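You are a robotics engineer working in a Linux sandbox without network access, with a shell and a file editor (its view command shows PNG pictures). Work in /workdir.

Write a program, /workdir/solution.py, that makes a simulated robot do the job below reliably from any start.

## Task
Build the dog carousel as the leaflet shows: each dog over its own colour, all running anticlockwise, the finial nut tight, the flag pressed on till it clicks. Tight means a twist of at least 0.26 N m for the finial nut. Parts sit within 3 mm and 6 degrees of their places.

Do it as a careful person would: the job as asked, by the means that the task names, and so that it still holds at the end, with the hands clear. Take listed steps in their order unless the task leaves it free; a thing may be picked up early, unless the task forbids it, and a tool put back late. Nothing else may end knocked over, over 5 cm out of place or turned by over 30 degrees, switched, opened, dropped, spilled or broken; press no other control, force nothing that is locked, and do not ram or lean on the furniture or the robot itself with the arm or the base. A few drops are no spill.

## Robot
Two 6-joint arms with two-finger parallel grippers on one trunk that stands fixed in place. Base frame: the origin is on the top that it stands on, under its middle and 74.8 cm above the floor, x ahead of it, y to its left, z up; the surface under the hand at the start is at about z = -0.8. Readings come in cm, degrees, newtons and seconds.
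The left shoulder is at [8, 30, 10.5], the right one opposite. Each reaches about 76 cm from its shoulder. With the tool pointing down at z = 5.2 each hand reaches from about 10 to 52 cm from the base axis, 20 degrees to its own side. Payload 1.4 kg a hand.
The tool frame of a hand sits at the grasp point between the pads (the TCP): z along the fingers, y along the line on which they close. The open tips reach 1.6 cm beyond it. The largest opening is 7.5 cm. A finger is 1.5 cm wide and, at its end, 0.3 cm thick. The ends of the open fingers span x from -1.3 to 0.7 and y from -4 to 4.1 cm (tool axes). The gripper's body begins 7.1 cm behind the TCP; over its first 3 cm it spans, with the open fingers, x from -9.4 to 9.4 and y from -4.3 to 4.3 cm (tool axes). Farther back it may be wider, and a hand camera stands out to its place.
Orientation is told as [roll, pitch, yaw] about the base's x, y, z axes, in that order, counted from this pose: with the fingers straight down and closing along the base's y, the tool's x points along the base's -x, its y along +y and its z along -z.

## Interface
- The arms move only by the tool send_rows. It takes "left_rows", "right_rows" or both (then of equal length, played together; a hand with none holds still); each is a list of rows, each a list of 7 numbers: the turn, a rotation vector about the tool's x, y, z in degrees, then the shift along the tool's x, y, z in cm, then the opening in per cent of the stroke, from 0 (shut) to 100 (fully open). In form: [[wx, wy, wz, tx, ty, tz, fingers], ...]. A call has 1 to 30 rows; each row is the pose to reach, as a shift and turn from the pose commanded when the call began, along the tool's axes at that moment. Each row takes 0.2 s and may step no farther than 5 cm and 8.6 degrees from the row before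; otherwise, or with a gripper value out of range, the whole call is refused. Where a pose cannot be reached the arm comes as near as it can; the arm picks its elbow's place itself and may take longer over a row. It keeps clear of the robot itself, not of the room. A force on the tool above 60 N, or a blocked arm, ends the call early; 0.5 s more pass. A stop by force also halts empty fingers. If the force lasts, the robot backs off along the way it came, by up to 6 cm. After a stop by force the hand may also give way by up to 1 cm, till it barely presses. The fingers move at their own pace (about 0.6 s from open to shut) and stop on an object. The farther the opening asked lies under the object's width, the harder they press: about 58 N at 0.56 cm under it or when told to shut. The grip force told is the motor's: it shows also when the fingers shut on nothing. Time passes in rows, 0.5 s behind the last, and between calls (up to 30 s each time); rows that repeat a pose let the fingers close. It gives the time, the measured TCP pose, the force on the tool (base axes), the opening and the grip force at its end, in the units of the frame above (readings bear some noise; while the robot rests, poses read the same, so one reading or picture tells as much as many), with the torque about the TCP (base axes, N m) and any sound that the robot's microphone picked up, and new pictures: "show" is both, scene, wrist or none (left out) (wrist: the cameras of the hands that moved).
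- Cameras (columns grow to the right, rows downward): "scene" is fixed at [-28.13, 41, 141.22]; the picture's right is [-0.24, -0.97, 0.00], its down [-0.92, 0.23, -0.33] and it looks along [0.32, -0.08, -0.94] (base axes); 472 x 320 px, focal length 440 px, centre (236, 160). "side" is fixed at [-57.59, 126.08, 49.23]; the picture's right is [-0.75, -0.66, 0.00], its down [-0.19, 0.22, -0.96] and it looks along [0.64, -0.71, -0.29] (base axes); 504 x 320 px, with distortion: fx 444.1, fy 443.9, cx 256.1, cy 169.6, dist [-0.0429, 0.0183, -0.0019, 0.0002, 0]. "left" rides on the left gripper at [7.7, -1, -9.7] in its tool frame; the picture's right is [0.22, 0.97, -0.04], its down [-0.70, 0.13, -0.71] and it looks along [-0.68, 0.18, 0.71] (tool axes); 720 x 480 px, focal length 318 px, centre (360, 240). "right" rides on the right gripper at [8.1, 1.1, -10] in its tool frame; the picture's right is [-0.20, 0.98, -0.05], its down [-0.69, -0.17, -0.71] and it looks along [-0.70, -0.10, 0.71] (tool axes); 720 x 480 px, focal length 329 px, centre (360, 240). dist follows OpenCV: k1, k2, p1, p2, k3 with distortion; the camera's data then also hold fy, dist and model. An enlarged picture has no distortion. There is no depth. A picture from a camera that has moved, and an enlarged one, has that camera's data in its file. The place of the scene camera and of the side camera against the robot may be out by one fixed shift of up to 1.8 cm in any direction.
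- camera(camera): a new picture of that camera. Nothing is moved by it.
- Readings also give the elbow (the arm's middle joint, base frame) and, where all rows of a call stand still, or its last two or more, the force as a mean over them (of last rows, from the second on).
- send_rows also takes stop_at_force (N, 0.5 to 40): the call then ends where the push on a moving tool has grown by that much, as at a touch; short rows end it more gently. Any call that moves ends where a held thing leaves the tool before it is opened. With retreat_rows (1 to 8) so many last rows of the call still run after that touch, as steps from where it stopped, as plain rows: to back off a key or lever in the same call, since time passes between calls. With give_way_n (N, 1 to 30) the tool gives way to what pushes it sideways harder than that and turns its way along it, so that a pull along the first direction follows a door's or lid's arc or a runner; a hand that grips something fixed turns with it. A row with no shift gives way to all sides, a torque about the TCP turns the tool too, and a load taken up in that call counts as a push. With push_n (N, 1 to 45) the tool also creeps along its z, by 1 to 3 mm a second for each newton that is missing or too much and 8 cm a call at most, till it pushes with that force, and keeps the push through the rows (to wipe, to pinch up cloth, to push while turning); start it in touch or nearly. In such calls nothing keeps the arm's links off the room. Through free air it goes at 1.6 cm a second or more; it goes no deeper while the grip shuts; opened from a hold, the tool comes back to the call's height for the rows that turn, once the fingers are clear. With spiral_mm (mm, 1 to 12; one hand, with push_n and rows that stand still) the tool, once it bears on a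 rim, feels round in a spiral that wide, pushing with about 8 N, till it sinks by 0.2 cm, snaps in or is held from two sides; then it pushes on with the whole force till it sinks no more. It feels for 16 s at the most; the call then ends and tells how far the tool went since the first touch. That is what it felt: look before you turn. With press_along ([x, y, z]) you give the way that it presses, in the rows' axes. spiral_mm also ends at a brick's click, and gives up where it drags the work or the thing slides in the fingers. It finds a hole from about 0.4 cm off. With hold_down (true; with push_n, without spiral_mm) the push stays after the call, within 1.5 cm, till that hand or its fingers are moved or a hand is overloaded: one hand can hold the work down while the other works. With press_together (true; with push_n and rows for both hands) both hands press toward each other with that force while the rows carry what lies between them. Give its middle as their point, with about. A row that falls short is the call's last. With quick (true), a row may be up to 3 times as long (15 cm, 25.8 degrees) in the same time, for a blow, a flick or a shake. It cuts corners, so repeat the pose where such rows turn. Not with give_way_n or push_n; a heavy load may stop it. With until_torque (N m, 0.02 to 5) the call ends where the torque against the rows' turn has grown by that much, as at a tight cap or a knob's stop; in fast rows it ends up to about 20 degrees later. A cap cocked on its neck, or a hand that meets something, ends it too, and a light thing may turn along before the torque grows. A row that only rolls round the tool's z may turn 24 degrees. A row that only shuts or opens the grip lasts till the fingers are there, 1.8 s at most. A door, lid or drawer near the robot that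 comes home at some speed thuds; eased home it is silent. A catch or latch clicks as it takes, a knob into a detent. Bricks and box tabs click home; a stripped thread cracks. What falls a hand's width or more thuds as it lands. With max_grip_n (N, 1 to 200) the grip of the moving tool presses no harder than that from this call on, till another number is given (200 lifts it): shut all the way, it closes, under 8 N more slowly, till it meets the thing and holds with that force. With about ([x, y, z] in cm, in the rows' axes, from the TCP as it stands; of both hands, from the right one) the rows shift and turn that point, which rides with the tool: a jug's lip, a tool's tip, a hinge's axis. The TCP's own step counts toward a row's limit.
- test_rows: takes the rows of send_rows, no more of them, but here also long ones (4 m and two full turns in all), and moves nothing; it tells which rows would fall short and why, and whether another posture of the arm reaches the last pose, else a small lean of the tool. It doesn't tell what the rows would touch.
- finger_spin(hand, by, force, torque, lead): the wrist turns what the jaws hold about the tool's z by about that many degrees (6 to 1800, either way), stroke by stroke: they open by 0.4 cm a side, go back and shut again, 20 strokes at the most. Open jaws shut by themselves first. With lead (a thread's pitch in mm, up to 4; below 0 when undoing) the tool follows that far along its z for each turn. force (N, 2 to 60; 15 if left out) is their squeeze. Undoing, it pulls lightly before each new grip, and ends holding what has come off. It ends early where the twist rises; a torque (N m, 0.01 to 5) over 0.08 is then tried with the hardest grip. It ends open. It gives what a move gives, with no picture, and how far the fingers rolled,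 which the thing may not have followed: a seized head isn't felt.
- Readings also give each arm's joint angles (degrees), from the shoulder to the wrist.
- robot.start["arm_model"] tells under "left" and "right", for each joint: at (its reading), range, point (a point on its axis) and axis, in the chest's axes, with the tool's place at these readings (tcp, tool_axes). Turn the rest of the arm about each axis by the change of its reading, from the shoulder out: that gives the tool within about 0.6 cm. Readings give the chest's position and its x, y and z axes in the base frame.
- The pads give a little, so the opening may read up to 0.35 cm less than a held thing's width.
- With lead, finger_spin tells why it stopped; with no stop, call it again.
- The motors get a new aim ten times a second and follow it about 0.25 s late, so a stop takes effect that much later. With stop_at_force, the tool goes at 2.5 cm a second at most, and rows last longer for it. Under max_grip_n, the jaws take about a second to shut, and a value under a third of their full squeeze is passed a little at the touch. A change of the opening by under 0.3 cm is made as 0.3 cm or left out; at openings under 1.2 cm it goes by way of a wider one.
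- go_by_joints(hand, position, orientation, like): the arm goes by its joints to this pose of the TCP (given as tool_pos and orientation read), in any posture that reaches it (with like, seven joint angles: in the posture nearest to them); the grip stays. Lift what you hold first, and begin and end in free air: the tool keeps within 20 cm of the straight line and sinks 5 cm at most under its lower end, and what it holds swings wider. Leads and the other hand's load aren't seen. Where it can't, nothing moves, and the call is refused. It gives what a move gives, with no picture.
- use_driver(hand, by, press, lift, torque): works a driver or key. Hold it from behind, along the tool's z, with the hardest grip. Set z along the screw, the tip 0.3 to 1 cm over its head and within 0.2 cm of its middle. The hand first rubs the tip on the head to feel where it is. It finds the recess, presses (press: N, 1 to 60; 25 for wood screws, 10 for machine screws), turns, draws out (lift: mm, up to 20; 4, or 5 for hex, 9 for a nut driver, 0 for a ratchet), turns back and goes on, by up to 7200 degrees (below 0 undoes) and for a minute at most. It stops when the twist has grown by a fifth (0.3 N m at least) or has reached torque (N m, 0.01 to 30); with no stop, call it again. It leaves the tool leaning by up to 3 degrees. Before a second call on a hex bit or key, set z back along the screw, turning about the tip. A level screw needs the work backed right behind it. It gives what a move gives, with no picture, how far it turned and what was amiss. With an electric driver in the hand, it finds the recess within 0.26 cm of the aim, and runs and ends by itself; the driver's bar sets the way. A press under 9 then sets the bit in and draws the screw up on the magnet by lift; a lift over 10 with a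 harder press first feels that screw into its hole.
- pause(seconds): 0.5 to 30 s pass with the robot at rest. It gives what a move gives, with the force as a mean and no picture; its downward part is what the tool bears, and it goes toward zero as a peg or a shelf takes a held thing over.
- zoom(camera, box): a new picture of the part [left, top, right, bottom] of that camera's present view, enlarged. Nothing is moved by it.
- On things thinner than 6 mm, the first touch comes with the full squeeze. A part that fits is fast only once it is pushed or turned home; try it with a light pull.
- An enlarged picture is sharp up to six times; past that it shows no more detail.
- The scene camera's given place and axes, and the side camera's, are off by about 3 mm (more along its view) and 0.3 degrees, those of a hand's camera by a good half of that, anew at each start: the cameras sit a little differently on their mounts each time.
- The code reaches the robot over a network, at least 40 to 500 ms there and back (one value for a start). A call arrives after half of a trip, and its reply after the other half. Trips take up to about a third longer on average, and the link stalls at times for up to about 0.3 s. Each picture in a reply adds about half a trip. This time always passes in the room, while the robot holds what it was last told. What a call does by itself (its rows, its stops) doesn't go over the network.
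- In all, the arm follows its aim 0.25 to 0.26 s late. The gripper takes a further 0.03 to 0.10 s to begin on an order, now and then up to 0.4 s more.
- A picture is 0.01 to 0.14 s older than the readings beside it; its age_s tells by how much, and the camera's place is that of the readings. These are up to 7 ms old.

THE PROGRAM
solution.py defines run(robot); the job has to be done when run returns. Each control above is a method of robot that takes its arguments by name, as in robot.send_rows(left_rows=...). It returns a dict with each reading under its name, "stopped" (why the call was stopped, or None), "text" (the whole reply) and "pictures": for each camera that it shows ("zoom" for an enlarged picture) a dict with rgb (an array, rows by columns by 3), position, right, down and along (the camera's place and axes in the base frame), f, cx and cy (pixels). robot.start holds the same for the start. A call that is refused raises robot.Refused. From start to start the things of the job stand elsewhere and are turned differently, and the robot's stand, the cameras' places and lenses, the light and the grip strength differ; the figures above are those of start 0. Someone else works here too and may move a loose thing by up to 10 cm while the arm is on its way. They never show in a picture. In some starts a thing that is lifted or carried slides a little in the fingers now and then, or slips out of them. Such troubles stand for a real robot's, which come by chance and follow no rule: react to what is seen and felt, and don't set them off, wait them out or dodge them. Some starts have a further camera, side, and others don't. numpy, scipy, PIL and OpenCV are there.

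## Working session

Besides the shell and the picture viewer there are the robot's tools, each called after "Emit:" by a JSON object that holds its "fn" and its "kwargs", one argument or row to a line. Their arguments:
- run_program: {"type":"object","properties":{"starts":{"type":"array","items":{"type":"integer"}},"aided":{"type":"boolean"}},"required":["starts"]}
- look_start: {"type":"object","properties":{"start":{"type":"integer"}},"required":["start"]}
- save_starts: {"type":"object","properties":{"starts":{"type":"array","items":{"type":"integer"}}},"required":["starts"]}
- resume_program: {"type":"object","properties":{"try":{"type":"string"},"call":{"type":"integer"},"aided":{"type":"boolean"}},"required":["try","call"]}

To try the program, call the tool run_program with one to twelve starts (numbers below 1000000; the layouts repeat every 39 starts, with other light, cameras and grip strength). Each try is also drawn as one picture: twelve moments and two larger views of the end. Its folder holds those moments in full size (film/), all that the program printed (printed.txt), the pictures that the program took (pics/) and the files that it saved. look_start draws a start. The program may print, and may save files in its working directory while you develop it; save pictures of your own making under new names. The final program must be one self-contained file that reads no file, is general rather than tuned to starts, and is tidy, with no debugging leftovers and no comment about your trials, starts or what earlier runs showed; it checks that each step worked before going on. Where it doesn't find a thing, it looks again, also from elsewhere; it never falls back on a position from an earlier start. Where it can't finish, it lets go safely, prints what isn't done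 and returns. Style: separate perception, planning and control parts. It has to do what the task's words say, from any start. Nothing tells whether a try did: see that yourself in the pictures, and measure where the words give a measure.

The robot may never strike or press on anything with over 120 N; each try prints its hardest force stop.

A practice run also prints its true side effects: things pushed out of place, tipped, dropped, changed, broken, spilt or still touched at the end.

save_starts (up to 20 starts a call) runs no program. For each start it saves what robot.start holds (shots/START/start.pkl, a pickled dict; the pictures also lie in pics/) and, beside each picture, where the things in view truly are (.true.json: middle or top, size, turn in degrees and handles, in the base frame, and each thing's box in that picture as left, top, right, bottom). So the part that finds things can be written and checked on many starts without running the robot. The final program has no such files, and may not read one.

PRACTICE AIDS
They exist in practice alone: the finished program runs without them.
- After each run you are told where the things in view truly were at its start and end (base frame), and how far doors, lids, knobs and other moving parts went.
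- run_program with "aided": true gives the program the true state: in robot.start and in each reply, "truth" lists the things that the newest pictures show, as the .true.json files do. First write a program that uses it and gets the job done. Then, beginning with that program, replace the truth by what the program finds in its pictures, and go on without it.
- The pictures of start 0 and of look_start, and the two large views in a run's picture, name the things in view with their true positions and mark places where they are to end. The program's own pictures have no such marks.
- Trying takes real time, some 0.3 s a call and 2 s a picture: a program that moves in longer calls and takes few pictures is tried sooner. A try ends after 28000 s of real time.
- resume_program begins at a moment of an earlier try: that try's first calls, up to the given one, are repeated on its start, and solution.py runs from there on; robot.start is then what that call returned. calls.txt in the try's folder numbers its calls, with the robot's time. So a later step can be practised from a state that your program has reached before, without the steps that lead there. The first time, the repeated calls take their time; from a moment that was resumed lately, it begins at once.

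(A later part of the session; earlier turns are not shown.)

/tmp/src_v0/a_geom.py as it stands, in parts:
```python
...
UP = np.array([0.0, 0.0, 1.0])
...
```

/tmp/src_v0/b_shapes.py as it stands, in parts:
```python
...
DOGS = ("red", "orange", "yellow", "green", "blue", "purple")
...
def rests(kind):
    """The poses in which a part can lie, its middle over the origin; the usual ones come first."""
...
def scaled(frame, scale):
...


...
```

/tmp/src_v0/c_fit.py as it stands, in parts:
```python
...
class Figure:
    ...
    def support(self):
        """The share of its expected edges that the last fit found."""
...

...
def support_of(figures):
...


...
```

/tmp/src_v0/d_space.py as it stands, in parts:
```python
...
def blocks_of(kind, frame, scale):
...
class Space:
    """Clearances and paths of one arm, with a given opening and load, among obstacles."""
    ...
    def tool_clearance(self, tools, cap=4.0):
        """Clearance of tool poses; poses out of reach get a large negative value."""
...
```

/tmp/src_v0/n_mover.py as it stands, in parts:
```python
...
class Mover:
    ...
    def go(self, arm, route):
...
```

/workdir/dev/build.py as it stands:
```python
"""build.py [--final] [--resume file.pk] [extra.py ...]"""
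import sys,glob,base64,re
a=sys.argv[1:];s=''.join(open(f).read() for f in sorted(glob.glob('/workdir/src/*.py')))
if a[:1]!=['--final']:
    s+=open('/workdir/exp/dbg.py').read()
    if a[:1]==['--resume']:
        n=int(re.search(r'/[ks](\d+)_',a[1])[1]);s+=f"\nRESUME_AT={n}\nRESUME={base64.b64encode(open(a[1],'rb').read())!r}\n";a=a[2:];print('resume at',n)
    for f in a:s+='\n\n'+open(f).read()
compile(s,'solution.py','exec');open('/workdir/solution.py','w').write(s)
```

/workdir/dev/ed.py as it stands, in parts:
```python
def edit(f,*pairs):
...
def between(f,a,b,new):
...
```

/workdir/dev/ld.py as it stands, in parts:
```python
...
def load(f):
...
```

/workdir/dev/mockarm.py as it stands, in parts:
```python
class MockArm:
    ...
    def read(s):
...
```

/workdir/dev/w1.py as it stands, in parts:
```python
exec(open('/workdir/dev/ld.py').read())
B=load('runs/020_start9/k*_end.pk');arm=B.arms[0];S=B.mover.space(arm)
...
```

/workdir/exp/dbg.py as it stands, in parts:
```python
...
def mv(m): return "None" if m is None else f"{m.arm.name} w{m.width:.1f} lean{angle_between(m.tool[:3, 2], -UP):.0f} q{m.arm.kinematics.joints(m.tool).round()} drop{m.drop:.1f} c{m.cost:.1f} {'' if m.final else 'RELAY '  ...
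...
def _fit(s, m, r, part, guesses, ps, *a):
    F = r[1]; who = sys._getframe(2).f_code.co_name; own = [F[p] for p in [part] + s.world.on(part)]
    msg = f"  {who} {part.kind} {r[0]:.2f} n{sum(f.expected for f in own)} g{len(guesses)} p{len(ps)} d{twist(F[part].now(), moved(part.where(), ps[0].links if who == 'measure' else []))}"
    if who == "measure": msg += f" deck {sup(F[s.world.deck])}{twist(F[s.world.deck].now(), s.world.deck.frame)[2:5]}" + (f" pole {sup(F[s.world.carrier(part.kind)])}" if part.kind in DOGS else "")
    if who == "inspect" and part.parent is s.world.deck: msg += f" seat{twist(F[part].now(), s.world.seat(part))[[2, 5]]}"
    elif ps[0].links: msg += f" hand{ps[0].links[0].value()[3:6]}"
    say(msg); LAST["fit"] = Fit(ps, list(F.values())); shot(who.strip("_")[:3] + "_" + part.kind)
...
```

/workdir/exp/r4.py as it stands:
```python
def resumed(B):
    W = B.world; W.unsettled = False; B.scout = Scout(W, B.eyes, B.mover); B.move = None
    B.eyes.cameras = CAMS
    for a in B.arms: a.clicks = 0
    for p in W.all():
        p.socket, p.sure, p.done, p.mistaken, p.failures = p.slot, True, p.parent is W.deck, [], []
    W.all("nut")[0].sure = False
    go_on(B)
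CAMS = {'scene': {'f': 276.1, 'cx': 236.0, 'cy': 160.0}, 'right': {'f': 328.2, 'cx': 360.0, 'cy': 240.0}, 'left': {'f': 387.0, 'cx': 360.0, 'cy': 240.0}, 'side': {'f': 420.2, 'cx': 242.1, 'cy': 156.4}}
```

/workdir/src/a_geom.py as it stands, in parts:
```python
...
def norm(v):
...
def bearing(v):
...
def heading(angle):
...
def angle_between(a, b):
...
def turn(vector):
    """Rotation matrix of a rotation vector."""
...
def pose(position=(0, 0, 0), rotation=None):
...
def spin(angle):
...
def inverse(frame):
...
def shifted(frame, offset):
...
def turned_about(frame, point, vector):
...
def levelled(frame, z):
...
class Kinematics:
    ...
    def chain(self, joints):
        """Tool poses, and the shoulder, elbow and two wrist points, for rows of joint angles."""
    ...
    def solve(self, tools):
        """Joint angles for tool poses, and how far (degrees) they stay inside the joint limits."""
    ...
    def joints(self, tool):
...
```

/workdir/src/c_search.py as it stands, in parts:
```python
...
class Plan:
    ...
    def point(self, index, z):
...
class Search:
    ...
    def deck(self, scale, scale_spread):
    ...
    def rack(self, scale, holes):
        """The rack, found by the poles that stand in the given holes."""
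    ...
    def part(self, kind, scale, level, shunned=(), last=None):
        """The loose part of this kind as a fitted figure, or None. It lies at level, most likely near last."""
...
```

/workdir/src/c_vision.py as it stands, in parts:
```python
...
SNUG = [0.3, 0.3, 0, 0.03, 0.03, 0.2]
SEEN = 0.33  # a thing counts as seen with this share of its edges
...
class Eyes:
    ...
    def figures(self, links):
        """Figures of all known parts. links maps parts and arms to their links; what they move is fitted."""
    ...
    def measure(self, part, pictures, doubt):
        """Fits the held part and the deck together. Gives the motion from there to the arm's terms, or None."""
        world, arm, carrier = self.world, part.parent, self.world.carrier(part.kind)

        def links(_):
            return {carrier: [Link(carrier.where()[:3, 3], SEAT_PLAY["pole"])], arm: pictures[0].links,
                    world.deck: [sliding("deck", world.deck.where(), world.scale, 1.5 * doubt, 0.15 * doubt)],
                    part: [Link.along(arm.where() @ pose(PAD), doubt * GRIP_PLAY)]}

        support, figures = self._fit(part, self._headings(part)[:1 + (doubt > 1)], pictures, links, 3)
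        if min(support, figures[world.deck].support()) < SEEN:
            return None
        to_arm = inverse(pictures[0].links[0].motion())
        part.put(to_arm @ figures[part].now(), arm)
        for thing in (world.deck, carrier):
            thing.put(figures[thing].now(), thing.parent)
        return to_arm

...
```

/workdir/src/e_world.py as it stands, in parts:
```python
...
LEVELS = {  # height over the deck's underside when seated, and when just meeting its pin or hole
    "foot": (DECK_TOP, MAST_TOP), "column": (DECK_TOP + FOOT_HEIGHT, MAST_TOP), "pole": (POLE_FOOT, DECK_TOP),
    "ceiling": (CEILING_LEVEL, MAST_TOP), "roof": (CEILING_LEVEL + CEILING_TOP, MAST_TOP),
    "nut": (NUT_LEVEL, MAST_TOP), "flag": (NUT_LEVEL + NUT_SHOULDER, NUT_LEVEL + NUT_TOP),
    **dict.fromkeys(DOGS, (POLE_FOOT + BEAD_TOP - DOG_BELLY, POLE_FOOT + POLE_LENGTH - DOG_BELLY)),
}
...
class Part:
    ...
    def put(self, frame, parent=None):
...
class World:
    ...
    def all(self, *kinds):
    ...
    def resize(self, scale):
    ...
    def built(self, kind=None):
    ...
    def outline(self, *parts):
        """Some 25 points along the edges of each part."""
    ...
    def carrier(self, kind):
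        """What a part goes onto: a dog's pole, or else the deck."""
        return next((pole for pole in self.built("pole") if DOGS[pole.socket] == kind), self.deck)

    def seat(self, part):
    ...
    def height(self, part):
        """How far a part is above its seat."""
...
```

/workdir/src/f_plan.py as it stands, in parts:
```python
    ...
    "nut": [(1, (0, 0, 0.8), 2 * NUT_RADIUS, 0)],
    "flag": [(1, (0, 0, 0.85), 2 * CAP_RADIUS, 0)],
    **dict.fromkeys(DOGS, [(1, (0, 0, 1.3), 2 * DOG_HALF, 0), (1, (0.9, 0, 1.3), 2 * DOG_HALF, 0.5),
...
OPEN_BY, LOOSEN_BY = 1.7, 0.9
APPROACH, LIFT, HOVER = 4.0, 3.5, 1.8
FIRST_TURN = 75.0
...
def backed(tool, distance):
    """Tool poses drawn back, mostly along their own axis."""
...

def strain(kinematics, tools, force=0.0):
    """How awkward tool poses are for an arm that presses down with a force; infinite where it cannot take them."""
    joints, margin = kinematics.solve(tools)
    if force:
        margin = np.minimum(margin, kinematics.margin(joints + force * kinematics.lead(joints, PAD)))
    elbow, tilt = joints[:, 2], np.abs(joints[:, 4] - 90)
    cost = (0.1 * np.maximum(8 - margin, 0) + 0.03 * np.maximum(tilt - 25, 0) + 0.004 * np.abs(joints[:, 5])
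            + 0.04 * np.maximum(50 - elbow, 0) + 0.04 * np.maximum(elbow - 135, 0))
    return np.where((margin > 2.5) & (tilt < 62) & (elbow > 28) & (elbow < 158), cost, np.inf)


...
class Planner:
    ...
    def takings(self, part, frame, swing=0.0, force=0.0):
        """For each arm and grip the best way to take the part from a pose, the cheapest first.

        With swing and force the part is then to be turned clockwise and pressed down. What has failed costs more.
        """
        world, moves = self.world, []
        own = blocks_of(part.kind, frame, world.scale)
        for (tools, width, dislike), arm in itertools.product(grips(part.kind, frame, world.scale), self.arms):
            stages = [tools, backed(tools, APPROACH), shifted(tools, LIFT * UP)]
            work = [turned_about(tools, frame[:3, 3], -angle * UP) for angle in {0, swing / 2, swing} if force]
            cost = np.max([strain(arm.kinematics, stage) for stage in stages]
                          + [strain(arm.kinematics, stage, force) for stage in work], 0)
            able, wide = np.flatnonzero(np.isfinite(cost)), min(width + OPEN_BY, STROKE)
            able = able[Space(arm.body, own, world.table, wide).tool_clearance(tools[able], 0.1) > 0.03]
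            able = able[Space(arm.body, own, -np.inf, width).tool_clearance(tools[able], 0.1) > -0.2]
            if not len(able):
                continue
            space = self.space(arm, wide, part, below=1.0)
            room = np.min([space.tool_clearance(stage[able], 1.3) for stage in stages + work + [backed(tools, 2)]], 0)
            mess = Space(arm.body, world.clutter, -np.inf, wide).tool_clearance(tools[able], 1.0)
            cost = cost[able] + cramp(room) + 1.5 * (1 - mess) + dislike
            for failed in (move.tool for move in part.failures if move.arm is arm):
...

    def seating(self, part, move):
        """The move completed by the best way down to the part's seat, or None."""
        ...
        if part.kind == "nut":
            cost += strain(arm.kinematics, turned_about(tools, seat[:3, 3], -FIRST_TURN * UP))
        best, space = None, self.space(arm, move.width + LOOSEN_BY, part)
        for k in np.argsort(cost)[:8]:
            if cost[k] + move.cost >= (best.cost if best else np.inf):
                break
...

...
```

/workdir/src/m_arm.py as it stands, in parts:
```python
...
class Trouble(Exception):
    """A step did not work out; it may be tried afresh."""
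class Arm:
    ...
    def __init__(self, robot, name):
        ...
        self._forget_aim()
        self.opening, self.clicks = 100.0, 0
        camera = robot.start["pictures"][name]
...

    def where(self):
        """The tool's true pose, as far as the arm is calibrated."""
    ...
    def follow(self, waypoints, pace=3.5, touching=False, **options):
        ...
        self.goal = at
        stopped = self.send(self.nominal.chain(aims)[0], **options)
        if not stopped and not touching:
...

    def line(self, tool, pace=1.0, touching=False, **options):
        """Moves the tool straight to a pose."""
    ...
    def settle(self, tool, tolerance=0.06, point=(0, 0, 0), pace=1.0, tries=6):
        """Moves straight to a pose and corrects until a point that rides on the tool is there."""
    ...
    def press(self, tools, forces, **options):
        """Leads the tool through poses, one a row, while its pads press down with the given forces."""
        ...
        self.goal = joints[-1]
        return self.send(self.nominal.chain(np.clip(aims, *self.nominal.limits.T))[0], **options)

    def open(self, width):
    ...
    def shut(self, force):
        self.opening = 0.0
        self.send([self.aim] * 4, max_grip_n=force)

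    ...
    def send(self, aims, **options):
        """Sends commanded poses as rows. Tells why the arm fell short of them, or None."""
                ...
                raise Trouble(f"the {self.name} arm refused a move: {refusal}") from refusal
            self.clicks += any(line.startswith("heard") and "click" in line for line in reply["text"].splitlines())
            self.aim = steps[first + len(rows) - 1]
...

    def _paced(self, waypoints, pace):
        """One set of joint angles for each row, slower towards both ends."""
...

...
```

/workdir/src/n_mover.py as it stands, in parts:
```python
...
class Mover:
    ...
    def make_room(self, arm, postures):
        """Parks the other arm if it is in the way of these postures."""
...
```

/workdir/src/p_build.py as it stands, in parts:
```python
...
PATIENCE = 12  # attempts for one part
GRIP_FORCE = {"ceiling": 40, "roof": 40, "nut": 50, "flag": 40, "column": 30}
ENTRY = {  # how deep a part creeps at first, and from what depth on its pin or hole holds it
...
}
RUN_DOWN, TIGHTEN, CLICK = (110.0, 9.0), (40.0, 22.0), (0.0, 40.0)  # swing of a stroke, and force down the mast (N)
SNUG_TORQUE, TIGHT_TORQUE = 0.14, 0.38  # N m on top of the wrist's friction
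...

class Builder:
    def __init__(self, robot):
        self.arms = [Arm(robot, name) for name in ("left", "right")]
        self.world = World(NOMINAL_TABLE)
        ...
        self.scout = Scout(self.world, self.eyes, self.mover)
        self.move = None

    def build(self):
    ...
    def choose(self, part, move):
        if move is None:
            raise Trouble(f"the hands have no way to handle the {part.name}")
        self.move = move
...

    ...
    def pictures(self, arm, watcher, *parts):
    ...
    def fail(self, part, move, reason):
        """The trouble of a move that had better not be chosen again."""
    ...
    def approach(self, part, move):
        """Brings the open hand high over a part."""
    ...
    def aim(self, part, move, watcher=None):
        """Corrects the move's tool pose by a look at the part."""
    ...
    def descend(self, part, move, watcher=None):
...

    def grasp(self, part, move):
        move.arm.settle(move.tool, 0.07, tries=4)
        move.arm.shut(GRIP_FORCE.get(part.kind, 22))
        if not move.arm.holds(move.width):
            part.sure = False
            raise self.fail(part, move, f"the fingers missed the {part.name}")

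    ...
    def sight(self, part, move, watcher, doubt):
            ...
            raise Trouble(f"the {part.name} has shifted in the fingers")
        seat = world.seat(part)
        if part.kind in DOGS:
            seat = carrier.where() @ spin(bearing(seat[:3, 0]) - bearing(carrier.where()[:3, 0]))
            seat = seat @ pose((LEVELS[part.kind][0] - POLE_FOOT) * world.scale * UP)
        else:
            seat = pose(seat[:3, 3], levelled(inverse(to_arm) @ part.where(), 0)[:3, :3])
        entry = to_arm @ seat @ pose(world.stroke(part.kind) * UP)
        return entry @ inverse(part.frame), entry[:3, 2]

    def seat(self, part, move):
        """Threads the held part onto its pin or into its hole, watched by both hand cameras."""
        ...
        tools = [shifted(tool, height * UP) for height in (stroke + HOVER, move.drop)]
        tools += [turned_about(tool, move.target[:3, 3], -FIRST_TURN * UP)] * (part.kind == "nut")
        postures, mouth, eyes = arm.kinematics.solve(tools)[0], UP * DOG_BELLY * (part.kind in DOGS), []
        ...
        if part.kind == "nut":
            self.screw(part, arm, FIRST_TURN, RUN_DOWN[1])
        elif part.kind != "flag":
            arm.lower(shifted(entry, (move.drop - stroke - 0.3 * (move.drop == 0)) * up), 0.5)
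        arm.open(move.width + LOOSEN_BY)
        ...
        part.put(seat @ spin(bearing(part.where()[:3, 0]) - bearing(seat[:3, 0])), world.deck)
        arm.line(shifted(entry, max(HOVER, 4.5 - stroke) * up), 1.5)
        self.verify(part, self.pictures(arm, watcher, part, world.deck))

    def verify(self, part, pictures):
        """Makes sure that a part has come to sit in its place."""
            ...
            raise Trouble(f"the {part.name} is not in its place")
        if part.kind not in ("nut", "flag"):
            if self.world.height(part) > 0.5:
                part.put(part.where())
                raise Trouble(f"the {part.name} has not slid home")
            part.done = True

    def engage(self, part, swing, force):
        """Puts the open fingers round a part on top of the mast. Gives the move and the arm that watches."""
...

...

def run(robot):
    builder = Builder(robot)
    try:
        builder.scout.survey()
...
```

View /workdir/v/a.png

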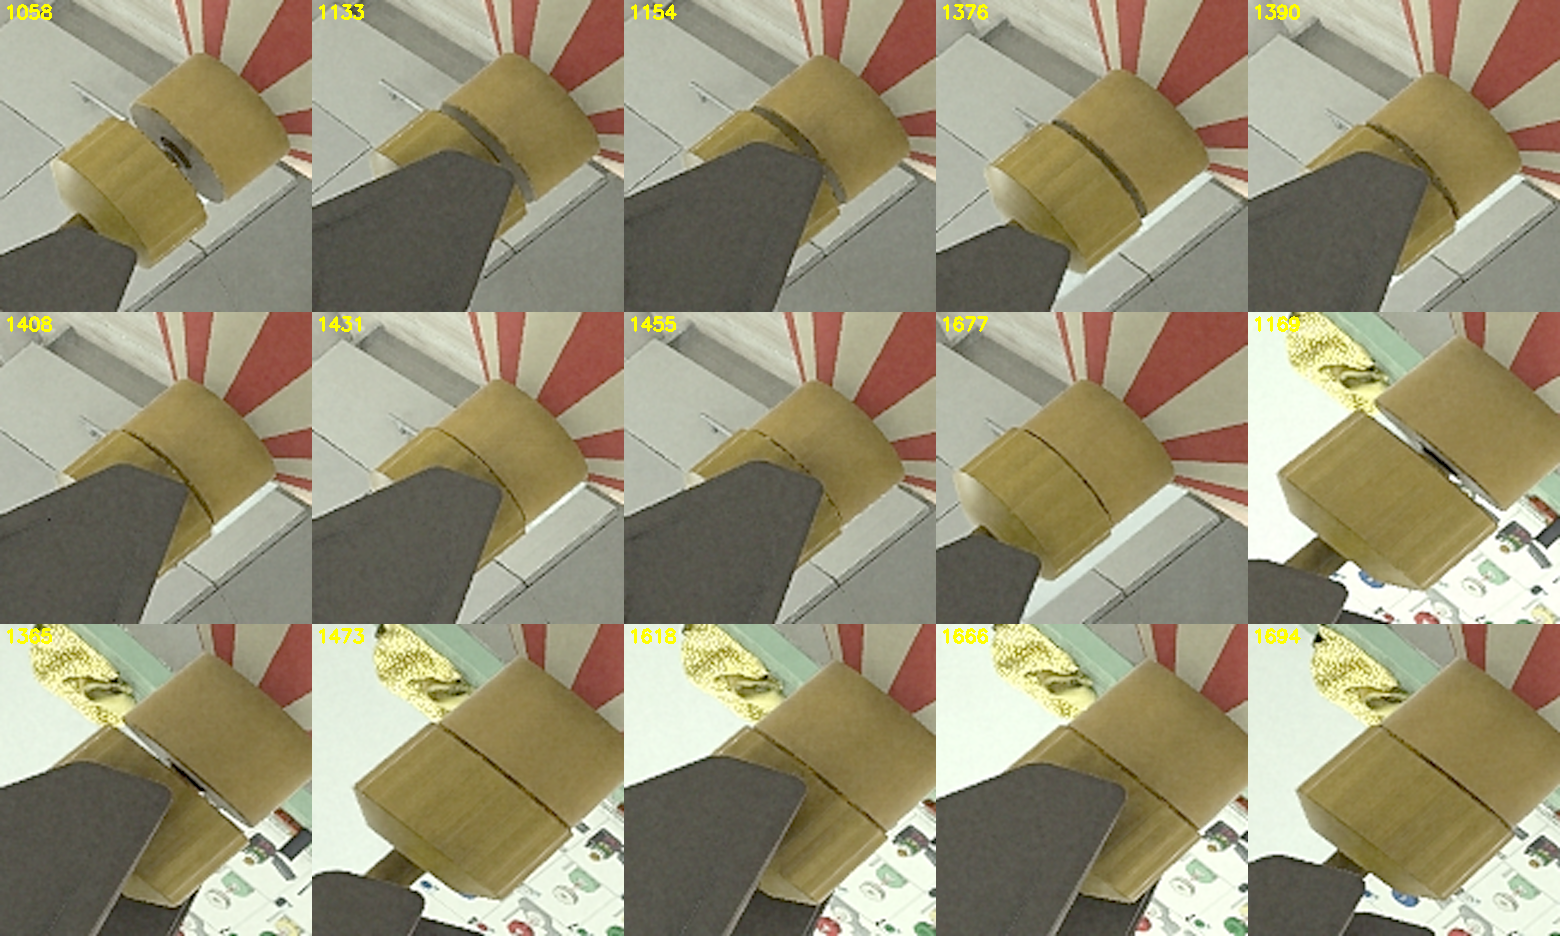

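```bash
cd /workdir && export OMP_NUM_THREADS=1 && cat > /tmp/a.py <<'E'
import cv2,glob,numpy as np,pickle
L=pickle.load(open('runs/022_start9/calls.pkl','rb'))
fs=sorted(glob.glob('runs/022_start9/pics/*.png'))
zs=[n for n,name,kw,r in L if name=='zoom'];fz=[f for f in fs if 'zoom' in f]
M=dict(zip(zs,fz));o=[]
for n in (1165,1467,1690,1913,1169,1473,1694,1917):
    im=cv2.imread(M[n]).astype(np.float32);x=155
    c=im[385:470,x-42:x+43].mean(2);c=cv2.resize(c,(380,380),interpolation=cv2.INTER_CUBIC);c=c/cv2.GaussianBlur(c,(0,0),14);c=np.uint8(np.clip(128+(cv2.GaussianBlur(c,(0,0),2.5)-1)*1400,0,255));cv2.putText(c,str(n),(4,18),0,.6,255,2);o.append(c)
cv2.imwrite('v/a.png',np.vstack([np.hstack(o[i:i+4]) for i in range(0,len(o),4)]))
E
python3 /tmp/a.py
```

```text
(no output)
```

View /workdir/v/a.png

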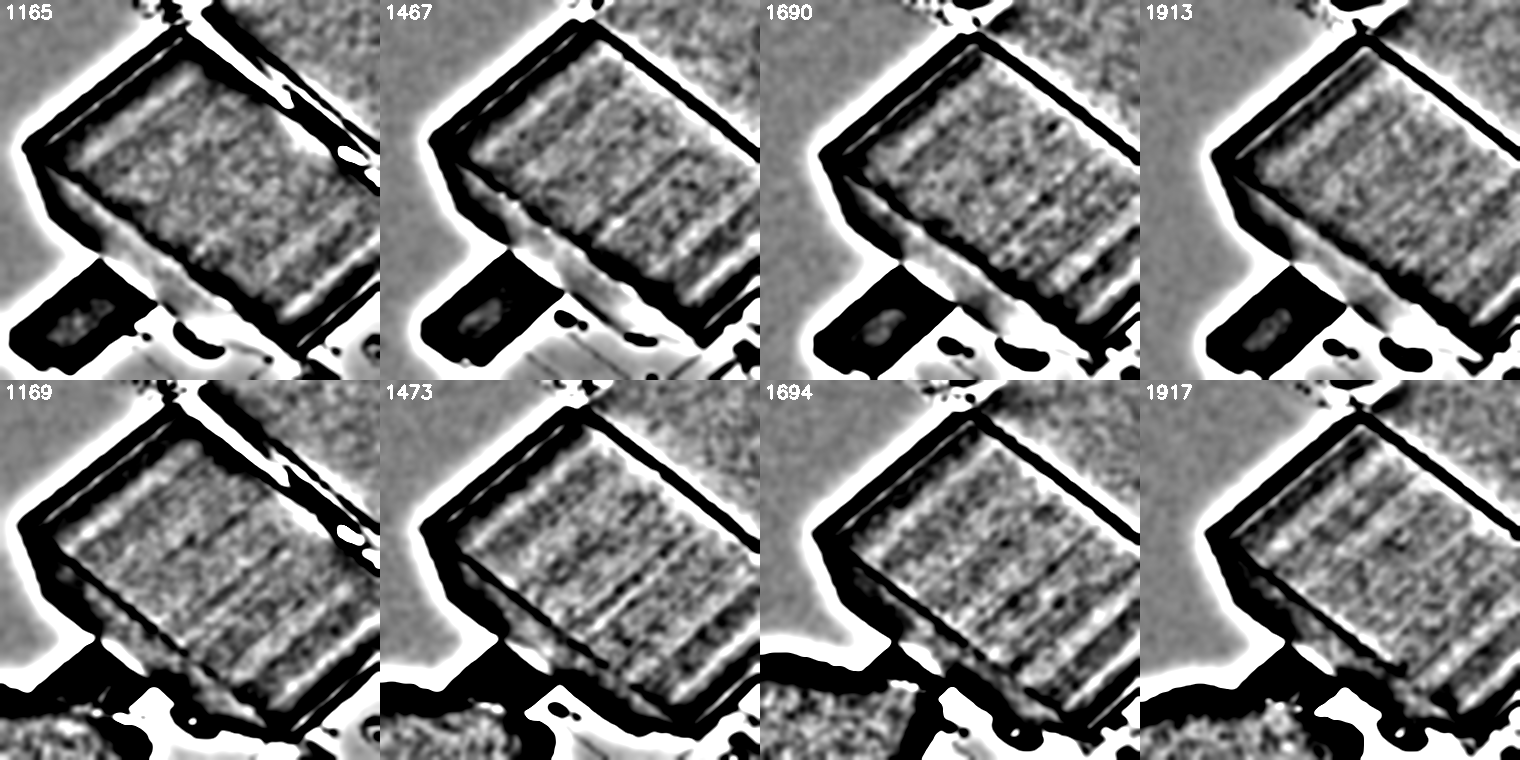

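```bash
cd /workdir && cat > /tmp/a.py <<'E'
import pickle,numpy as np
for d in ('022_start9','019_start9'):
  L=pickle.load(open(f'runs/{d}/calls.pkl','rb'))
  last=None;c=0
  for n,name,kw,r in L:
    t=r.get('truth')
    if not t:continue
    s=' '.join(x['name'].split()[-1][:4] for x in t)
    if s!=last and (n<1100 or 2050<n<2130):
        print(n,name,kw.get('camera'),len(t),s);c+=1
    last=s
E
python3 /tmp/a.py | cut -c1-160 | head -50
```

```text
990 send_rows None 16 deck foot colu ceil roof pole dog pole dog pole dog pole dog pole dog dog
1000 camera left 16 deck foot colu ceil roof pole dog pole dog pole dog pole dog pole dog pole
1005 camera left 16 deck foot colu ceil roof pole dog pole dog pole dog pole dog pole dog dog
1054 zoom right 16 deck foot colu ceil roof pole dog pole dog pole dog pole dog pole dog pole
990 send_rows None 16 deck foot colu ceil roof pole dog pole dog pole dog pole dog pole dog dog
1010 zoom right 16 deck foot colu ceil roof pole dog pole dog pole dog pole dog pole dog pole
1039 zoom right 16 deck foot colu ceil roof pole dog pole dog pole dog pole dog pole dog dog
```

```bash
cd /workdir && export OMP_NUM_THREADS=1 && cat > /tmp/e.py <<'E'
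exec(open('dev/ed.py').read())
f='src/p_build.py'
between(f,'RUN_DOWN, TIGHTEN, CLICK =','\n\nclass Builder','''HARDEST_GRIP = 200
RUNNING_FORCE, TIGHTENING_FORCES, CLICK_FORCE = 9.0, (16.0, 22.0, 10.0), 40.0  # down the mast
SNUG_TORQUE, ENOUGH_TORQUE, TIGHT_TORQUE = 0.15, 0.3, 0.38
SWINGS, NUT_TURNS = (120, 100, 80, 50), 10
''')
edit(f,'''GRIP_FORCE = {"ceiling": 40, "roof": 40, "nut": 50, "flag": 40, "column": 30}''','''GRIP_FORCE = {"ceiling": 40, "roof": 40, "nut": 45, "flag": 60, "column": 30}''',
'''            raise Trouble(f"the hands have no way''','''            part.sure = False
            raise Trouble(f"the hands have no way''',
'''    def grasp(self, part, move):
        move.arm.settle(move.tool, 0.07, tries=4)
        move.arm.shut(GRIP_FORCE.get(part.kind, 22))''','''    def grasp(self, part, move, force=None):
        move.arm.settle(move.tool, 0.07, tries=4)
        move.arm.shut(force or GRIP_FORCE.get(part.kind, 22))''',
'''            self.screw(part, arm, FIRST_TURN, RUN_DOWN[1])
        elif part.kind != "flag":
''','''            self.screw(part, arm, FIRST_TURN)
        elif part.kind == "flag":
            depth = stroke if self.push(arm, CLICK_FORCE / 2) else depth
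        else:
''',
'''        arm.line(shifted(entry, max(HOVER, 4.5 - stroke) * up), 1.5)
        self.verify(part, self.pictures(arm, watcher, part, world.deck))
''','''        arm.line(backed(arm.where(), APPROACH) if part.kind == "flag" else shifted(entry, max(HOVER, 4.5 - stroke) * up), 1.5)
        self.verify(part, self.pictures(arm, watcher, part, world.deck))
        part.done = {"nut": False, "flag": arm.clicked}.get(part.kind, True)
''',
'''        if part.kind not in ("nut", "flag"):
            if self.world.height(part) > 0.5:
                part.put(part.where())
                raise Trouble(f"the {part.name} has not slid home")
            part.done = True
''','''        if part.kind not in ("nut", "flag") and self.world.height(part) > 0.5:
            part.put(part.where())
            raise Trouble(f"the {part.name} has not slid home")
''')
between(f,'    def engage(self','\n\ndef run(robot)','''    def engage(self, part, move, swing=0.0):
        """Puts the open fingers round a part on top of the mast. Gives the arm that watches."""
        top = part.where()[:3, 3]
        postures = move.arm.kinematics.solve(clockwise(move.tool, top, [0, swing / 2, swing]))[0]
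        self.approach(part, move)
        watcher = self.mover.watcher(move.arm, top, self.world.outline(part, *self.world.built("roof")), postures)
        if watcher is None:
            self.mover.make_room(move.arm, postures)
        self.descend(part, move, watcher)
        return watcher

    def screw(self, nut, arm, swing):
        """Runs the held nut down, pressing so that the deck stays put. Tells whether it has met resistance."""
        angles = [0, 1, 2.5, 6, *np.linspace(12, swing - 7, int(swing / 8) - 1), swing - 2, swing]
        tools = clockwise(arm.where(), nut.where()[:3, 3], angles)
        arm.press(tools[:3], RUNNING_FORCE * np.array([0.5, 1, 1]))
        if arm.twist() < SNUG_TORQUE and arm.press(tools[3:], RUNNING_FORCE, until_torque=SNUG_TORQUE):
            return True
        snug = arm.twist() > SNUG_TORQUE
        arm.ease(RUNNING_FORCE)
        return snug

    def wrench(self, nut, arm, swing, force):
        """Turns the held nut on by small steps until it is tight or something slips. Gives the twist that it bore."""
        start, axis, angle, twists = arm.where(), nut.where()[:3, 3], 0.0, [0.0] * 3
        arm.press([start] * 4, np.linspace(0, force, 5)[1:])
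        while angle < swing and np.mean(twists[-3:]) < TIGHT_TORQUE and min(twists[-12:]) < SNUG_TORQUE:
            angle += np.clip(7 * (TIGHT_TORQUE - twists[-1]), 0.5, 2.5)
            if arm.press(clockwise(start, axis, [angle]), force):
                raise Trouble(f"the {arm.name} arm was stopped")
            twists.append(arm.twist())
        arm.ease(force)
        return max(np.mean(twists[-count:]) - 0.04 / count for count in (3, 6, 10))

    def tighten(self, nut):
        """Runs the nut down stroke by stroke, then tightens it."""
        move, swing = self.planner.turning(nut, SWINGS, TIGHTENING_FORCES[0])
        watcher = self.engage(nut, self.choose(nut, move), swing)
        arm, forces, snug = move.arm, list(2 * TIGHTENING_FORCES), False
        for _ in range(int(NUT_TURNS * 360 / swing) + len(forces)):
            self.grasp(nut, move, snug and HARDEST_GRIP)
            if snug:
                self.twist = self.wrench(nut, arm, swing, forces[0])
                snug = self.twist > SNUG_TORQUE
                del forces[:int(snug)]
            else:
                snug = self.screw(nut, arm, swing)
            arm.open(move.width + OPEN_BY)
            if self.twist > ENOUGH_TORQUE or not forces:
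                break
            turned = -twist(arm.where(), move.tool)[2]
            self.mover.go(arm, arm.kinematics.solve(clockwise(move.tool, nut.where()[:3, 3], np.linspace(turned, 0, 15)))[0])
            self.aim(nut, move, watcher)
        else:
            raise Trouble("the finial nut does not get tight")
        arm.line(backed(arm.where(), 3.0))

    def push(self, arm, limit):
        """Presses the held flag down its peg, harder and harder. Tells whether it has clicked."""
        start, force = arm.where(), 0.0
        while not arm.clicked and force < limit and start[2, 3] - arm.where()[2, 3] < 1.5 + 0.08 * force:
            force += 2.0
            if arm.press([start] * 2, [force - 1.0, force]):
                raise Trouble(f"the {arm.name} arm was stopped")
        arm.ease(force)
        return arm.clicked

    def click(self, flag):
        """Takes the flag that sits loose on its peg from above, and presses it home."""
        move = self.choose(flag, self.planner.turning(flag, [0], CLICK_FORCE)[0])
        self.engage(flag, move)
        self.grasp(flag, move, HARDEST_GRIP)
        clicked = self.push(move.arm, CLICK_FORCE)
        move.arm.open(move.width + OPEN_BY)
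        move.arm.line(backed(move.arm.where(), APPROACH))
        if not clicked:
            raise self.fail(flag, move, "the flag has not clicked")
''')
edit(f,'''        self.move = None
''','''        self.move, self.twist = None, 0.0
''','''        tools += [turned_about(tool, move.target[:3, 3], -FIRST_TURN * UP)] * (part.kind == "nut")''','''        tools += clockwise(tool, move.target[:3, 3], [FIRST_TURN] * (part.kind == "nut"))''')
f='src/m_arm.py'
edit(f,'self.opening, self.clicks = 100.0, 0','self.opening, self.clicked = 100.0, False',
'''        stopped = self.send(self.nominal.chain(aims)[0], **options)''','''        stopped = self.send(self._tools(aims), **options)''',
'''        return self.send(self.nominal.chain(np.clip(aims, *self.nominal.limits.T))[0], **options)
''','''        return self.send(self._tools(aims), **options)

    def ease(self, force):
        """Takes back the force with which the tool presses down."""
        forces = np.linspace(force, 0, int(force / 5) + 2)[1:]
        self.press([self.where()] * len(forces), forces)

    def twist(self):
        """The torque with which the held thing resists a clockwise turn."""
        return self.torque[2] - self.WRIST_FRICTION
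''',
'''        self.opening = 0.0
''','''        self.opening, self.clicked = 0.0, False
''','self.clicks += any(','self.clicked |= any(',
'''    def _paced(self''','''    def _tools(self, aims):
        return self.nominal.chain(np.clip(aims, *self.nominal.limits.T))[0]

    def _paced(self''')
f='src/f_plan.py'
edit(f,'''"flag": [(1, (0, 0, 0.85)''','''"flag": [(1, (0, 0, 0.95)''',
'''def strain(kinematics''','''def clockwise(tool, axis, angles):
    """Tool poses turned by each of the angles about the vertical through a point."""
    return [turned_about(tool, axis, -angle * UP) for angle in angles]


def strain(kinematics''',
'''            work = [turned_about(tools, frame[:3, 3], -angle * UP) for angle in {0, swing / 2, swing} if force]''',
'''            work = clockwise(tools, frame[:3, 3], np.linspace(0, swing, int(swing / 30) + 1) if force else [])''',
'''    def seating(self, part, move):''','''    def turning(self, part, swings, force):
        """The move that takes a seated part so as to press it down and turn it far, and the swing of that turn."""
        for swing in swings:
            for move in self.takings(part, part.where(), swing, force):
                return move, swing
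        return None, 0

    def seating(self, part, move):''',
'''            cost += strain(arm.kinematics, turned_about(tools, seat[:3, 3], -FIRST_TURN * UP))
        best, space = None, self.space(arm, move.width + LOOSEN_BY, part)
''','''            cost += strain(arm.kinematics, *clockwise(tools, seat[:3, 3], [FIRST_TURN]))
        ignored = part
        if part.kind == "flag":
            ignored, = self.world.built("nut")
            nut = Space(arm.body, blocks_of("nut", ignored.where(), self.world.scale), -np.inf, move.width)
            cost[nut.tool_clearance(tools, 0.2) < 0.1] = np.inf
        best, space = None, self.space(arm, move.width + LOOSEN_BY, ignored)
''')
E
python3 /tmp/e.py && cat > /tmp/a.py <<'E'
exec(open('/workdir/dev/ld.py').read())
B=load('runs/022_start9/k2058_flag.pk');W=B.world;P=B.planner;flag=W.all('flag')[0];nut=W.all('nut')[0]
W.clutter=[];W.fixtures=[];W.rack.frame=None;nut.put(W.seat(nut),W.deck)
rng=np.random.default_rng(1);A0=W.area-W.deck.frame[:2,3]
for c in [(31.1,23.4),(34,29.5),(26.1,10),(33.8,38.4),(36.7,35.5),(28.8,53.6),(39.6,40.5),(41.2,20.8),(40.9,51.7),(46.6,19.5),(37.8,.2),(40.1,-4)]:
    W.deck.frame[:2,3]=c;W.area=np.float32(A0+c)
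    m,sw=P.turning(nut,SWINGS,16.);print(c,'NUT',sw,mv(m))
    for k in range(3):
        while True:
            p=np.array([*c,W.table])+rng.uniform(13,24)*heading(rng.uniform(0,360))
            if p[0]>15 and 12<min(norm(p-a.kinematics.base) for a in B.arms)<52:break
        flag.put(pose(p)@spin(rng.uniform(0,360))@scaled(rests('flag')[k%2],W.scale));t=time.time();m=P.move(flag);s=''
        if m and not m.final:flag.put(m.target);s='RELAY %.1f '%m.cost;m=P.move(flag)
        T=m and m.target@inverse(m.hold)
        print('   ',s,mv(m),'seat',m and (round(angle_between(T[:3,2],-UP)),m.arm.kinematics.joints(T).round()),'%.0fs'%(time.time()-t))
    r=[]
    for a in (0,60,120,180,240,300):
        flag.put(W.seat(flag)@spin(a),W.deck);m=P.turning(flag,[0],40.)[0];r.append(m and (m.arm.name[0],round(angle_between(m.tool[:3,2],-UP)),round(m.cost,1)))
    print('    click',r);flag.put(pose([0,90,0]))
E
python3 /tmp/a.py
```

```text
(31.1, 23.4) NUT 100 left w2.6 lean28 q[ 19. -13. 105.  70. 110.  54.] drop0.0 c0.7 
     left w1.5 lean34 q[  8.  28.  99.  30.  63. -40.] drop0.0 c2.2  seat (56, array([  51.,  -28.,  136.,   58.,  143., -103.])) 0s
     left w1.5 lean26 q[-57.  27. 107.  69.  77.  28.] drop0.0 c1.0  seat (64, array([ -2., -51., 140.,  29.,  68.,  -6.])) 0s
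    RELAY 3.7  left w1.5 lean14 q[  9.  43.  75.  71.  99. -47.] drop0.0 c1.3  seat (76, array([  2., -63., 153.,  15.,  74.,   1.])) 1s
    click [('l', 22, 1.1), ('l', 28, 1.4), ('l', 34, 2.0), ('l', 22, 1.1), ('l', 34, 1.9), ('l', 28, 1.4)]
(34, 29.5) NUT 120 left w2.6 lean22 q[  2.  -4.  96.  74. 105.  53.] drop0.0 c1.1 
     left w1.5 lean26 q[-29.  30. 103.  69. 103. -27.] drop0.0 c0.9  seat (64, array([ -6., -46., 140.,  23.,  81.,   1.])) 0s
    RELAY 2.9  left w1.5 lean20 q[-34.  27. 104.  69.  87.   9.] drop0.0 c1.0  seat (70, array([-13., -50., 146.,  16.,  70.,  -2.])) 1s
     left w1.5 lean28 q[-33.  17. 112.  31.  68. -40.] drop0.0 c1.9  seat (62, array([ 36.,  -3., 122.,  70., 150., -75.])) 0s
    click [('l', 22, 1.0), ('l', 28, 1.1), ('l', 32, 2.1), ('l', 22, 1.0), ('l', 22, 1.3), ('l', 28, 1.5)]
(26.1, 10) NUT 120 left w2.6 lean22 q[ 46.  -6.  98.  73. 105.  52.] drop0.0 c1.1 
     left w1.5 lean20 q[ 25. -23. 155.  47. 108. -85.] drop0.0 c2.3  seat (70, array([ 36., -54., 146.,  17.,  78.,   1.])) 0s
     left w1.5 lean28 q[ 31.  42.  75.  42. 107.  44.] drop0.0 c1.9  seat (62, array([ 81., -12., 129.,  63., 150., -85.])) 0s
     left w1.5 lean26 q[-40. -21. 157.  44.  62.  93.] drop0.0 c2.2  seat (64, array([ 36., -49., 140.,  24.,  79.,   0.])) 0s
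    click [('l', 28, 1.1), ('r', 34, 1.2), ('l', 22, 1.1), ('l', 22, 1.1), ('r', 34, 1.2), ('l', 28, 1.1)]
(33.8, 38.4) NUT 120 left w2.6 lean34 q[ -8.  -3.  97.  73. 120.  71.] drop0.0 c1.6 
     left w1.5 lean26 q[  3.  20. 118.  67.  91.  -1.] drop0.0 c2.7  seat (64, array([-25., -42., 139.,  20.,  78.,  -1.])) 0s
    RELAY 2.0  left w1.5 lean8 q[-2. 46. 68. 74. 88.  2.] drop0.0 c1.6  seat (82, array([-15., -55., 158.,  -5.,  97.,   6.])) 1s
     left w1.5 lean32 q[-71.  23. 119.  68.  77.  23.] drop0.0 c0.8  seat (58, array([-24., -37., 132.,  27.,  79.,  -1.])) 0s
    click [('l', 28, 0.9), ('l', 28, 0.9), ('l', 40, 2.1), ('l', 28, 1.0), ('l', 28, 1.0), ('l', 40, 2.2)]
(36.7, 35.5) NUT 120 left w2.6 lean22 q[ -9.   4.  88.  75. 106.  57.] drop0.0 c1.0 
     left w1.5 lean8 q[ 18.  51.  60.  74.  95. -53.] drop0.0 c1.8  seat (82, array([-13., -48., 156., -11.,  89.,   5.])) 0s
    RELAY 4.0  left w1.5 lean26 q[ 28.  26. 107.  45. 114. -89.] drop0.0 c1.0  seat (64, array([-17., -37., 137.,  16.,  81.,   1.])) 1s
     left w1.5 lean28 q[ 15.   7. 125.  26.  70. -33.] drop0.0 c1.8  seat (62, array([ 20.,   5., 113.,  69., 150., -76.])) 0s
    click [('l', 28, 0.9), ('l', 28, 0.9), ('l', 32, 2.0), ('l', 28, 0.9), ('l', 28, 1.0), ('l', 40, 2.0)]
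(28.8, 53.6) NUT 120 left w2.6 lean34 q[-38.   7.  86.  74. 120.  72.] drop0.0 c1.7 
     left w1.5 lean32 q[ -8.  20. 123.  68.  96.  -8.] drop0.0 c0.8  seat (58, array([-50., -27., 128.,  21.,  83.,   1.])) 0s
     left w1.5 lean14 q[-17.  31.  95.  67.  92. -13.] drop0.0 c1.0  seat (76, array([-56., -37., 147.,  -6.,  72.,   0.])) 0s
     left w1.5 lean8 q[-24.  36.  85.  67.  89.   1.] drop0.0 c1.1  seat (82, array([-37., -38., 153., -17., 110.,   8.])) 0s
    click [('l', 28, 1.1), ('l', 28, 0.9), ('l', 28, 1.2), ('l', 28, 1.4), ('l', 28, 0.9), ('l', 28, 1.5)]
(39.6, 40.5) NUT 120 left w2.6 lean34 q[-11.  10.  83.  73. 119.  69.] drop0.0 c1.5 
     left w1.5 lean20 q[-82. -11. 148.  44.  68.  91.] drop0.0 c1.6  seat (70, array([-24., -30., 139.,   1.,  78.,   1.])) 0s
     left w1.5 lean40 q[ -2. -22. 156.   6.  93.  10.] drop0.0 c4.7  seat (50, array([   6.,   -3.,  114.,   51.,  136., -108.])) 0s
     left w1.5 lean20 q[-61.  44.  76.  62.  68.  91.] drop0.0 c1.1  seat (70, array([-24., -30., 139.,   1.,  78.,   1.])) 0s
    click [('l', 28, 0.9), ('l', 28, 0.9), ('l', 40, 2.0), ('l', 28, 0.9), ('l', 28, 1.0), ('l', 40, 2.1)]
(41.2, 20.8) NUT 120 left w2.6 lean34 q[ 21.  12.  81.  74. 120.  71.] drop0.0 c1.6 
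    RELAY 1.5  right w1.5 lean4 q[50. 45. 66. 61. 88. -5.] drop0.0 c0.2  seat (94, array([ 61.,  29., 103., -51., 106.,   2.])) 2s
     left w1.5 lean26 q[ 42.   7. 134.  50. 112. -58.] drop0.0 c0.9  seat (64, array([  5., -25., 131.,  11.,  74.,  -3.])) 0s
     right w1.5 lean4 q[ 65.  52.  54.  66.  87. -10.] drop0.0 c0.5  seat (94, array([ 61.,  29., 103., -51., 106.,   2.])) 0s
    click [('l', 28, 0.9), ('l', 28, 1.2), ('l', 28, 1.5), ('l', 28, 0.9), ('l', 28, 1.6), ('l', 28, 1.2)]
(40.9, 51.7) NUT 120 left w2.6 lean40 q[-23.  23.  68.  73. 125.  70.] drop0.0 c2.2 
     left w1.5 lean4 q[-52.  52.  55.  73.  84. -88.] drop0.0 c1.9  seat (94, array([-27., -10., 152., -56., 105.,   3.])) 0s
    RELAY 3.0  left w1.5 lean10 q[-56.  29.  93.  56.  78. -72.] drop0.0 c1.3  seat (100, array([-41.,  -4., 155., -72.,  71.,   8.])) 1s
     left w1.5 lean14 q[-64.  41.  78.  71.  78.  48.] drop0.0 c0.7  seat (76, array([-37., -16., 136., -17.,  80.,   3.])) 0s
    click [('l', 34, 1.2), ('l', 28, 1.1), ('l', 40, 1.7), ('l', 34, 1.4), ('l', 28, 1.1), ('l', 46, 3.4)]
(46.6, 19.5) NUT 120 left w2.6 lean40 q[ 22.  22.  69.  74. 126.  71.] drop0.0 c2.3 
     left w1.5 lean8 q[ -4.  18. 113.  56.  92. -27.] drop0.0 c0.8  seat (82, array([ 19., -16., 142., -28., 106.,   7.])) 0s
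     left w1.5 lean14 q[ 20.  -8. 142.  43. 102. -93.] drop0.0 c1.2  seat (76, array([  6., -16., 136., -16.,  73.,   1.])) 0s
     left w1.5 lean28 q[ 26.  -7. 140.  19.  82.  -7.] drop0.0 c2.0  seat (62, array([  36.,   14.,  103.,   45.,  149., -105.])) 0s
    click [('l', 28, 1.1), ('l', 34, 1.4), ('l', 34, 1.9), ('l', 28, 1.1), ('l', 40, 2.1), ('l', 34, 1.4)]
(37.8, 0.2) NUT 120 left w2.6 lean40 q[ 51.  24.  67.  73. 125.  69.] drop0.0 c2.2 
     left w1.5 lean28 q[  6.   5. 128.  19.  83.  -6.] drop0.0 c1.8  seat (62, array([  65.,   14.,  103.,   42.,  148., -109.])) 0s
     right w1.5 lean28 q[ 58.  51.  58.  44. 103.  33.] drop0.0 c1.9  seat (62, array([ 68.,  30.,  80.,  68., 150., -85.])) 0s
    RELAY 2.4  left w1.5 lean14 q[ 7. 37. 85. 64. 75. 69.] drop0.0 c0.8  seat (76, array([ 37., -14., 135., -17.,  80.,   2.])) 1s
    click [('l', 34, 1.2), ('r', 28, 1.0), ('l', 34, 1.2), ('l', 34, 1.2), ('r', 28, 1.0), ('l', 34, 1.2)]
(40.1, -4) NUT 120 right w2.6 lean34 q[ 31.  24.  64.  71.  59. -54.] drop0.0 c1.5 
     right w1.5 lean28 q[ 20.  -9. 140.  21.  73. -27.] drop0.0 c2.1  seat (62, array([  62.,   14.,  102.,   41.,  148., -108.])) 0s
     right w1.5 lean28 q[13. 27. 99. 23. 89.  5.] drop0.0 c1.8  seat (62, array([ 63.,  20.,  94.,  53., 150., -97.])) 0s
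     left w1.5 lean2 q[ 62.  16. 113.  50.  90. -90.] drop0.0 c0.7  seat (88, array([ 49.,  -1., 137., -44., 106.,   5.])) 0s
    click [('r', 28, 1.1), ('r', 28, 0.9), ('r', 34, 1.5), ('r', 34, 1.3), ('r', 28, 0.9), ('l', 34, 1.5)]
```

```bash
cd /workdir && export OMP_NUM_THREADS=1 && grep -n "def support" -A4 src/c_fit.py && cat > /tmp/e.py <<'E'
exec(open('dev/ed.py').read())
edit('src/e_world.py','''        """What a part goes onto: a dog's pole, or else the deck."""
        return next((pole for pole in self.built("pole") if DOGS[pole.socket] == kind), self.deck)
''','''        """What a part goes onto: a dog's pole, the flag's nut, or else the deck."""
        pins = self.built("nut") if kind == "flag" else [pole for pole in self.built("pole") if DOGS[pole.socket] == kind]
        return pins[0] if pins else self.deck
''')
between('src/p_build.py','''        seat = world.seat(part)
        if part.kind in DOGS:''','''        entry = to_arm @''','''        seat = world.seat(part)
        if part.kind not in DOGS:
            seat = pose(seat[:3, 3], levelled(inverse(to_arm) @ part.where(), 0)[:3, :3])
        if carrier is not world.deck:
            seat = carrier.where() @ spin(bearing(seat[:3, 0]) - bearing(carrier.where()[:3, 0]))
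            seat = seat @ pose((LEVELS[part.kind][0] - LEVELS[carrier.kind][0]) * world.scale * UP)
''')
edit('src/c_vision.py','''SEAT_PLAY["pole"])], arm''','''SEAT_PLAY.get(carrier.kind, SNUG))], arm''','figures[world.deck].support()) < SEEN','support_of([figures[world.deck], figures[carrier]])) < SEEN')
between('src/f_plan.py','''        for swing in swings:''','''    def seating''','''        ways = [(move, swing) for swing in swings for move in self.takings(part, part.where(), swing, force)]
        return min(ways, key=lambda way: way[0].cost - way[1] / 50, default=(None, 0))

''')
edit('exp/dbg.py','if part.kind in DOGS else ""','if part.kind in DOGS + ("flag",) else ""')
E
python3 /tmp/e.py && cp exp/r4.py exp/r5.py && cat >> exp/r5.py <<'E'
Builder.tighten = lambda s, nut: None
PATIENCE = 5
E
python3 dev/build.py --resume runs/017_start9/k0989_nut.pk exp/r5.py
```

```text
174:    def support(self):
175-        """The share of its expected edges that the last fit found."""
176-        return self.found / max(self.expected, 8)
177-
178-    def surfaces(self, eye):
--
365:def support_of(figures):
366-    return sum(figure.found for figure in figures) / max(sum(figure.expected for figure in figures), 8)
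367-
368-
369-def sliding(kind, frame, scale, angle, distance):
resume at 989
```

Emit:
{"fn": "resume_program", "kwargs": {
  "try": "017_start9",
  "call": 989,
  "aided": true
}}

```text
start 9: the program ran to its end; ended at 1324 s after 1 calls; force stops 0; side effects: none; picture: runs/023_start9/film.png
truly, at the start (base frame, cm): carousel deck middle [34.0, 29.5, 8.1], turned 77.0 degrees; column foot middle [31.7, 44.0, -0.4], turned 139.0 degrees; carousel column middle [35.5, 62.2, 3.6], turned 11.0 degrees; carousel ceiling middle [45.1, 48.5, 0.6], turned -83.0 degrees; striped carousel roof middle [44.5, 6.2, 1.4], turned -82.0 degrees; carousel pole middle [21.2, 52.8, 5.0], turned -25.0 degrees; red card dog middle [16.2, 23.0, 0.5], turned 156.0 degrees; carousel pole middle [22.6, 49.5, 5.0], turned -102.0 degrees; orange card dog middle [20.0, 36.3, 0.5], turned 73.0 degrees; carousel pole middle [23.9, 46.3, 5.0], turned 18.0 degrees; yellow card dog middle [26.0, 7.9, 0.5], turned -100.0 degrees; carousel pole middle [24.5, 54.1, 5.0], turned -162.0 degrees; green card dog middle [17.6, 2.0, 0.5], turned -49.0 degrees; carousel pole middle [25.8, 50.9, 5.0], turned -131.0 degrees; blue card dog middle [31.8, 5.5, 0.5], turned 27.0 degrees; carousel pole middle [27.2, 47.6, 5.0], turned 67.0 degrees
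truly, at the end (base frame, cm): carousel deck middle [33.9, 29.5, 8.1], turned 77.0 degrees; column foot middle [33.9, 29.5, 1.6], turned 141.0 degrees; carousel column middle [34.0, 29.5, 6.5], turned -48.0 degrees; carousel ceiling middle [33.9, 29.5, 11.3], turned -96.0 degrees; striped carousel roof middle [34.0, 29.5, 13.6], turned -49.0 degrees; red card dog middle [39.1, 28.7, 4.0], turned 76.0 degrees; carousel pole middle [30.3, 25.6, 5.1], turned 116.0 degrees; orange card dog middle [37.3, 33.6, 4.0], turned 137.0 degrees; carousel pole middle [28.7, 30.4, 5.1], turned -34.0 degrees; yellow card dog middle [32.1, 34.5, 4.0], turned -163.0 degrees; carousel pole middle [39.1, 28.5, 5.1], turned 117.0 degrees; green card dog middle [28.7, 30.4, 4.0], turned -106.0 degrees; carousel pole middle [35.7, 24.5, 5.1], turned 133.0 degrees; blue card dog middle [30.5, 25.5, 4.0], turned -46.0 degrees; purple card dog middle [35.8, 24.5, 4.0], turned 17.0 degrees; finial nut middle [19.2, 30.3, 0.3], turned -110.0 degrees
e "solution.py", line 2034, in follow
    stopped = self.send(self._tools(aims), **options)
  File "solution.py", line 2745, in g
    r = f(s, *a, **k)
  File "solution.py", line 2122, in send
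    self.clicked |= any(line.startswith("heard") and "click" in line for line in reply["text"].splitlines())
    ^^^^^^^^^^^^
AttributeError: 'Arm' object has no attribute 'clicked'. Did you mean: 'clicks'?

calls 990 wall 4 cpu 1
```

```bash
cd /workdir && sed -i 's/a.clicks = 0/a.clicked = False/; s/B.move = None/B.move = None; B.twist = 0./' exp/r4.py exp/r5.py && python3 dev/build.py --resume runs/017_start9/k0989_nut.pk exp/r5.py
```

```text
resume at 989
```

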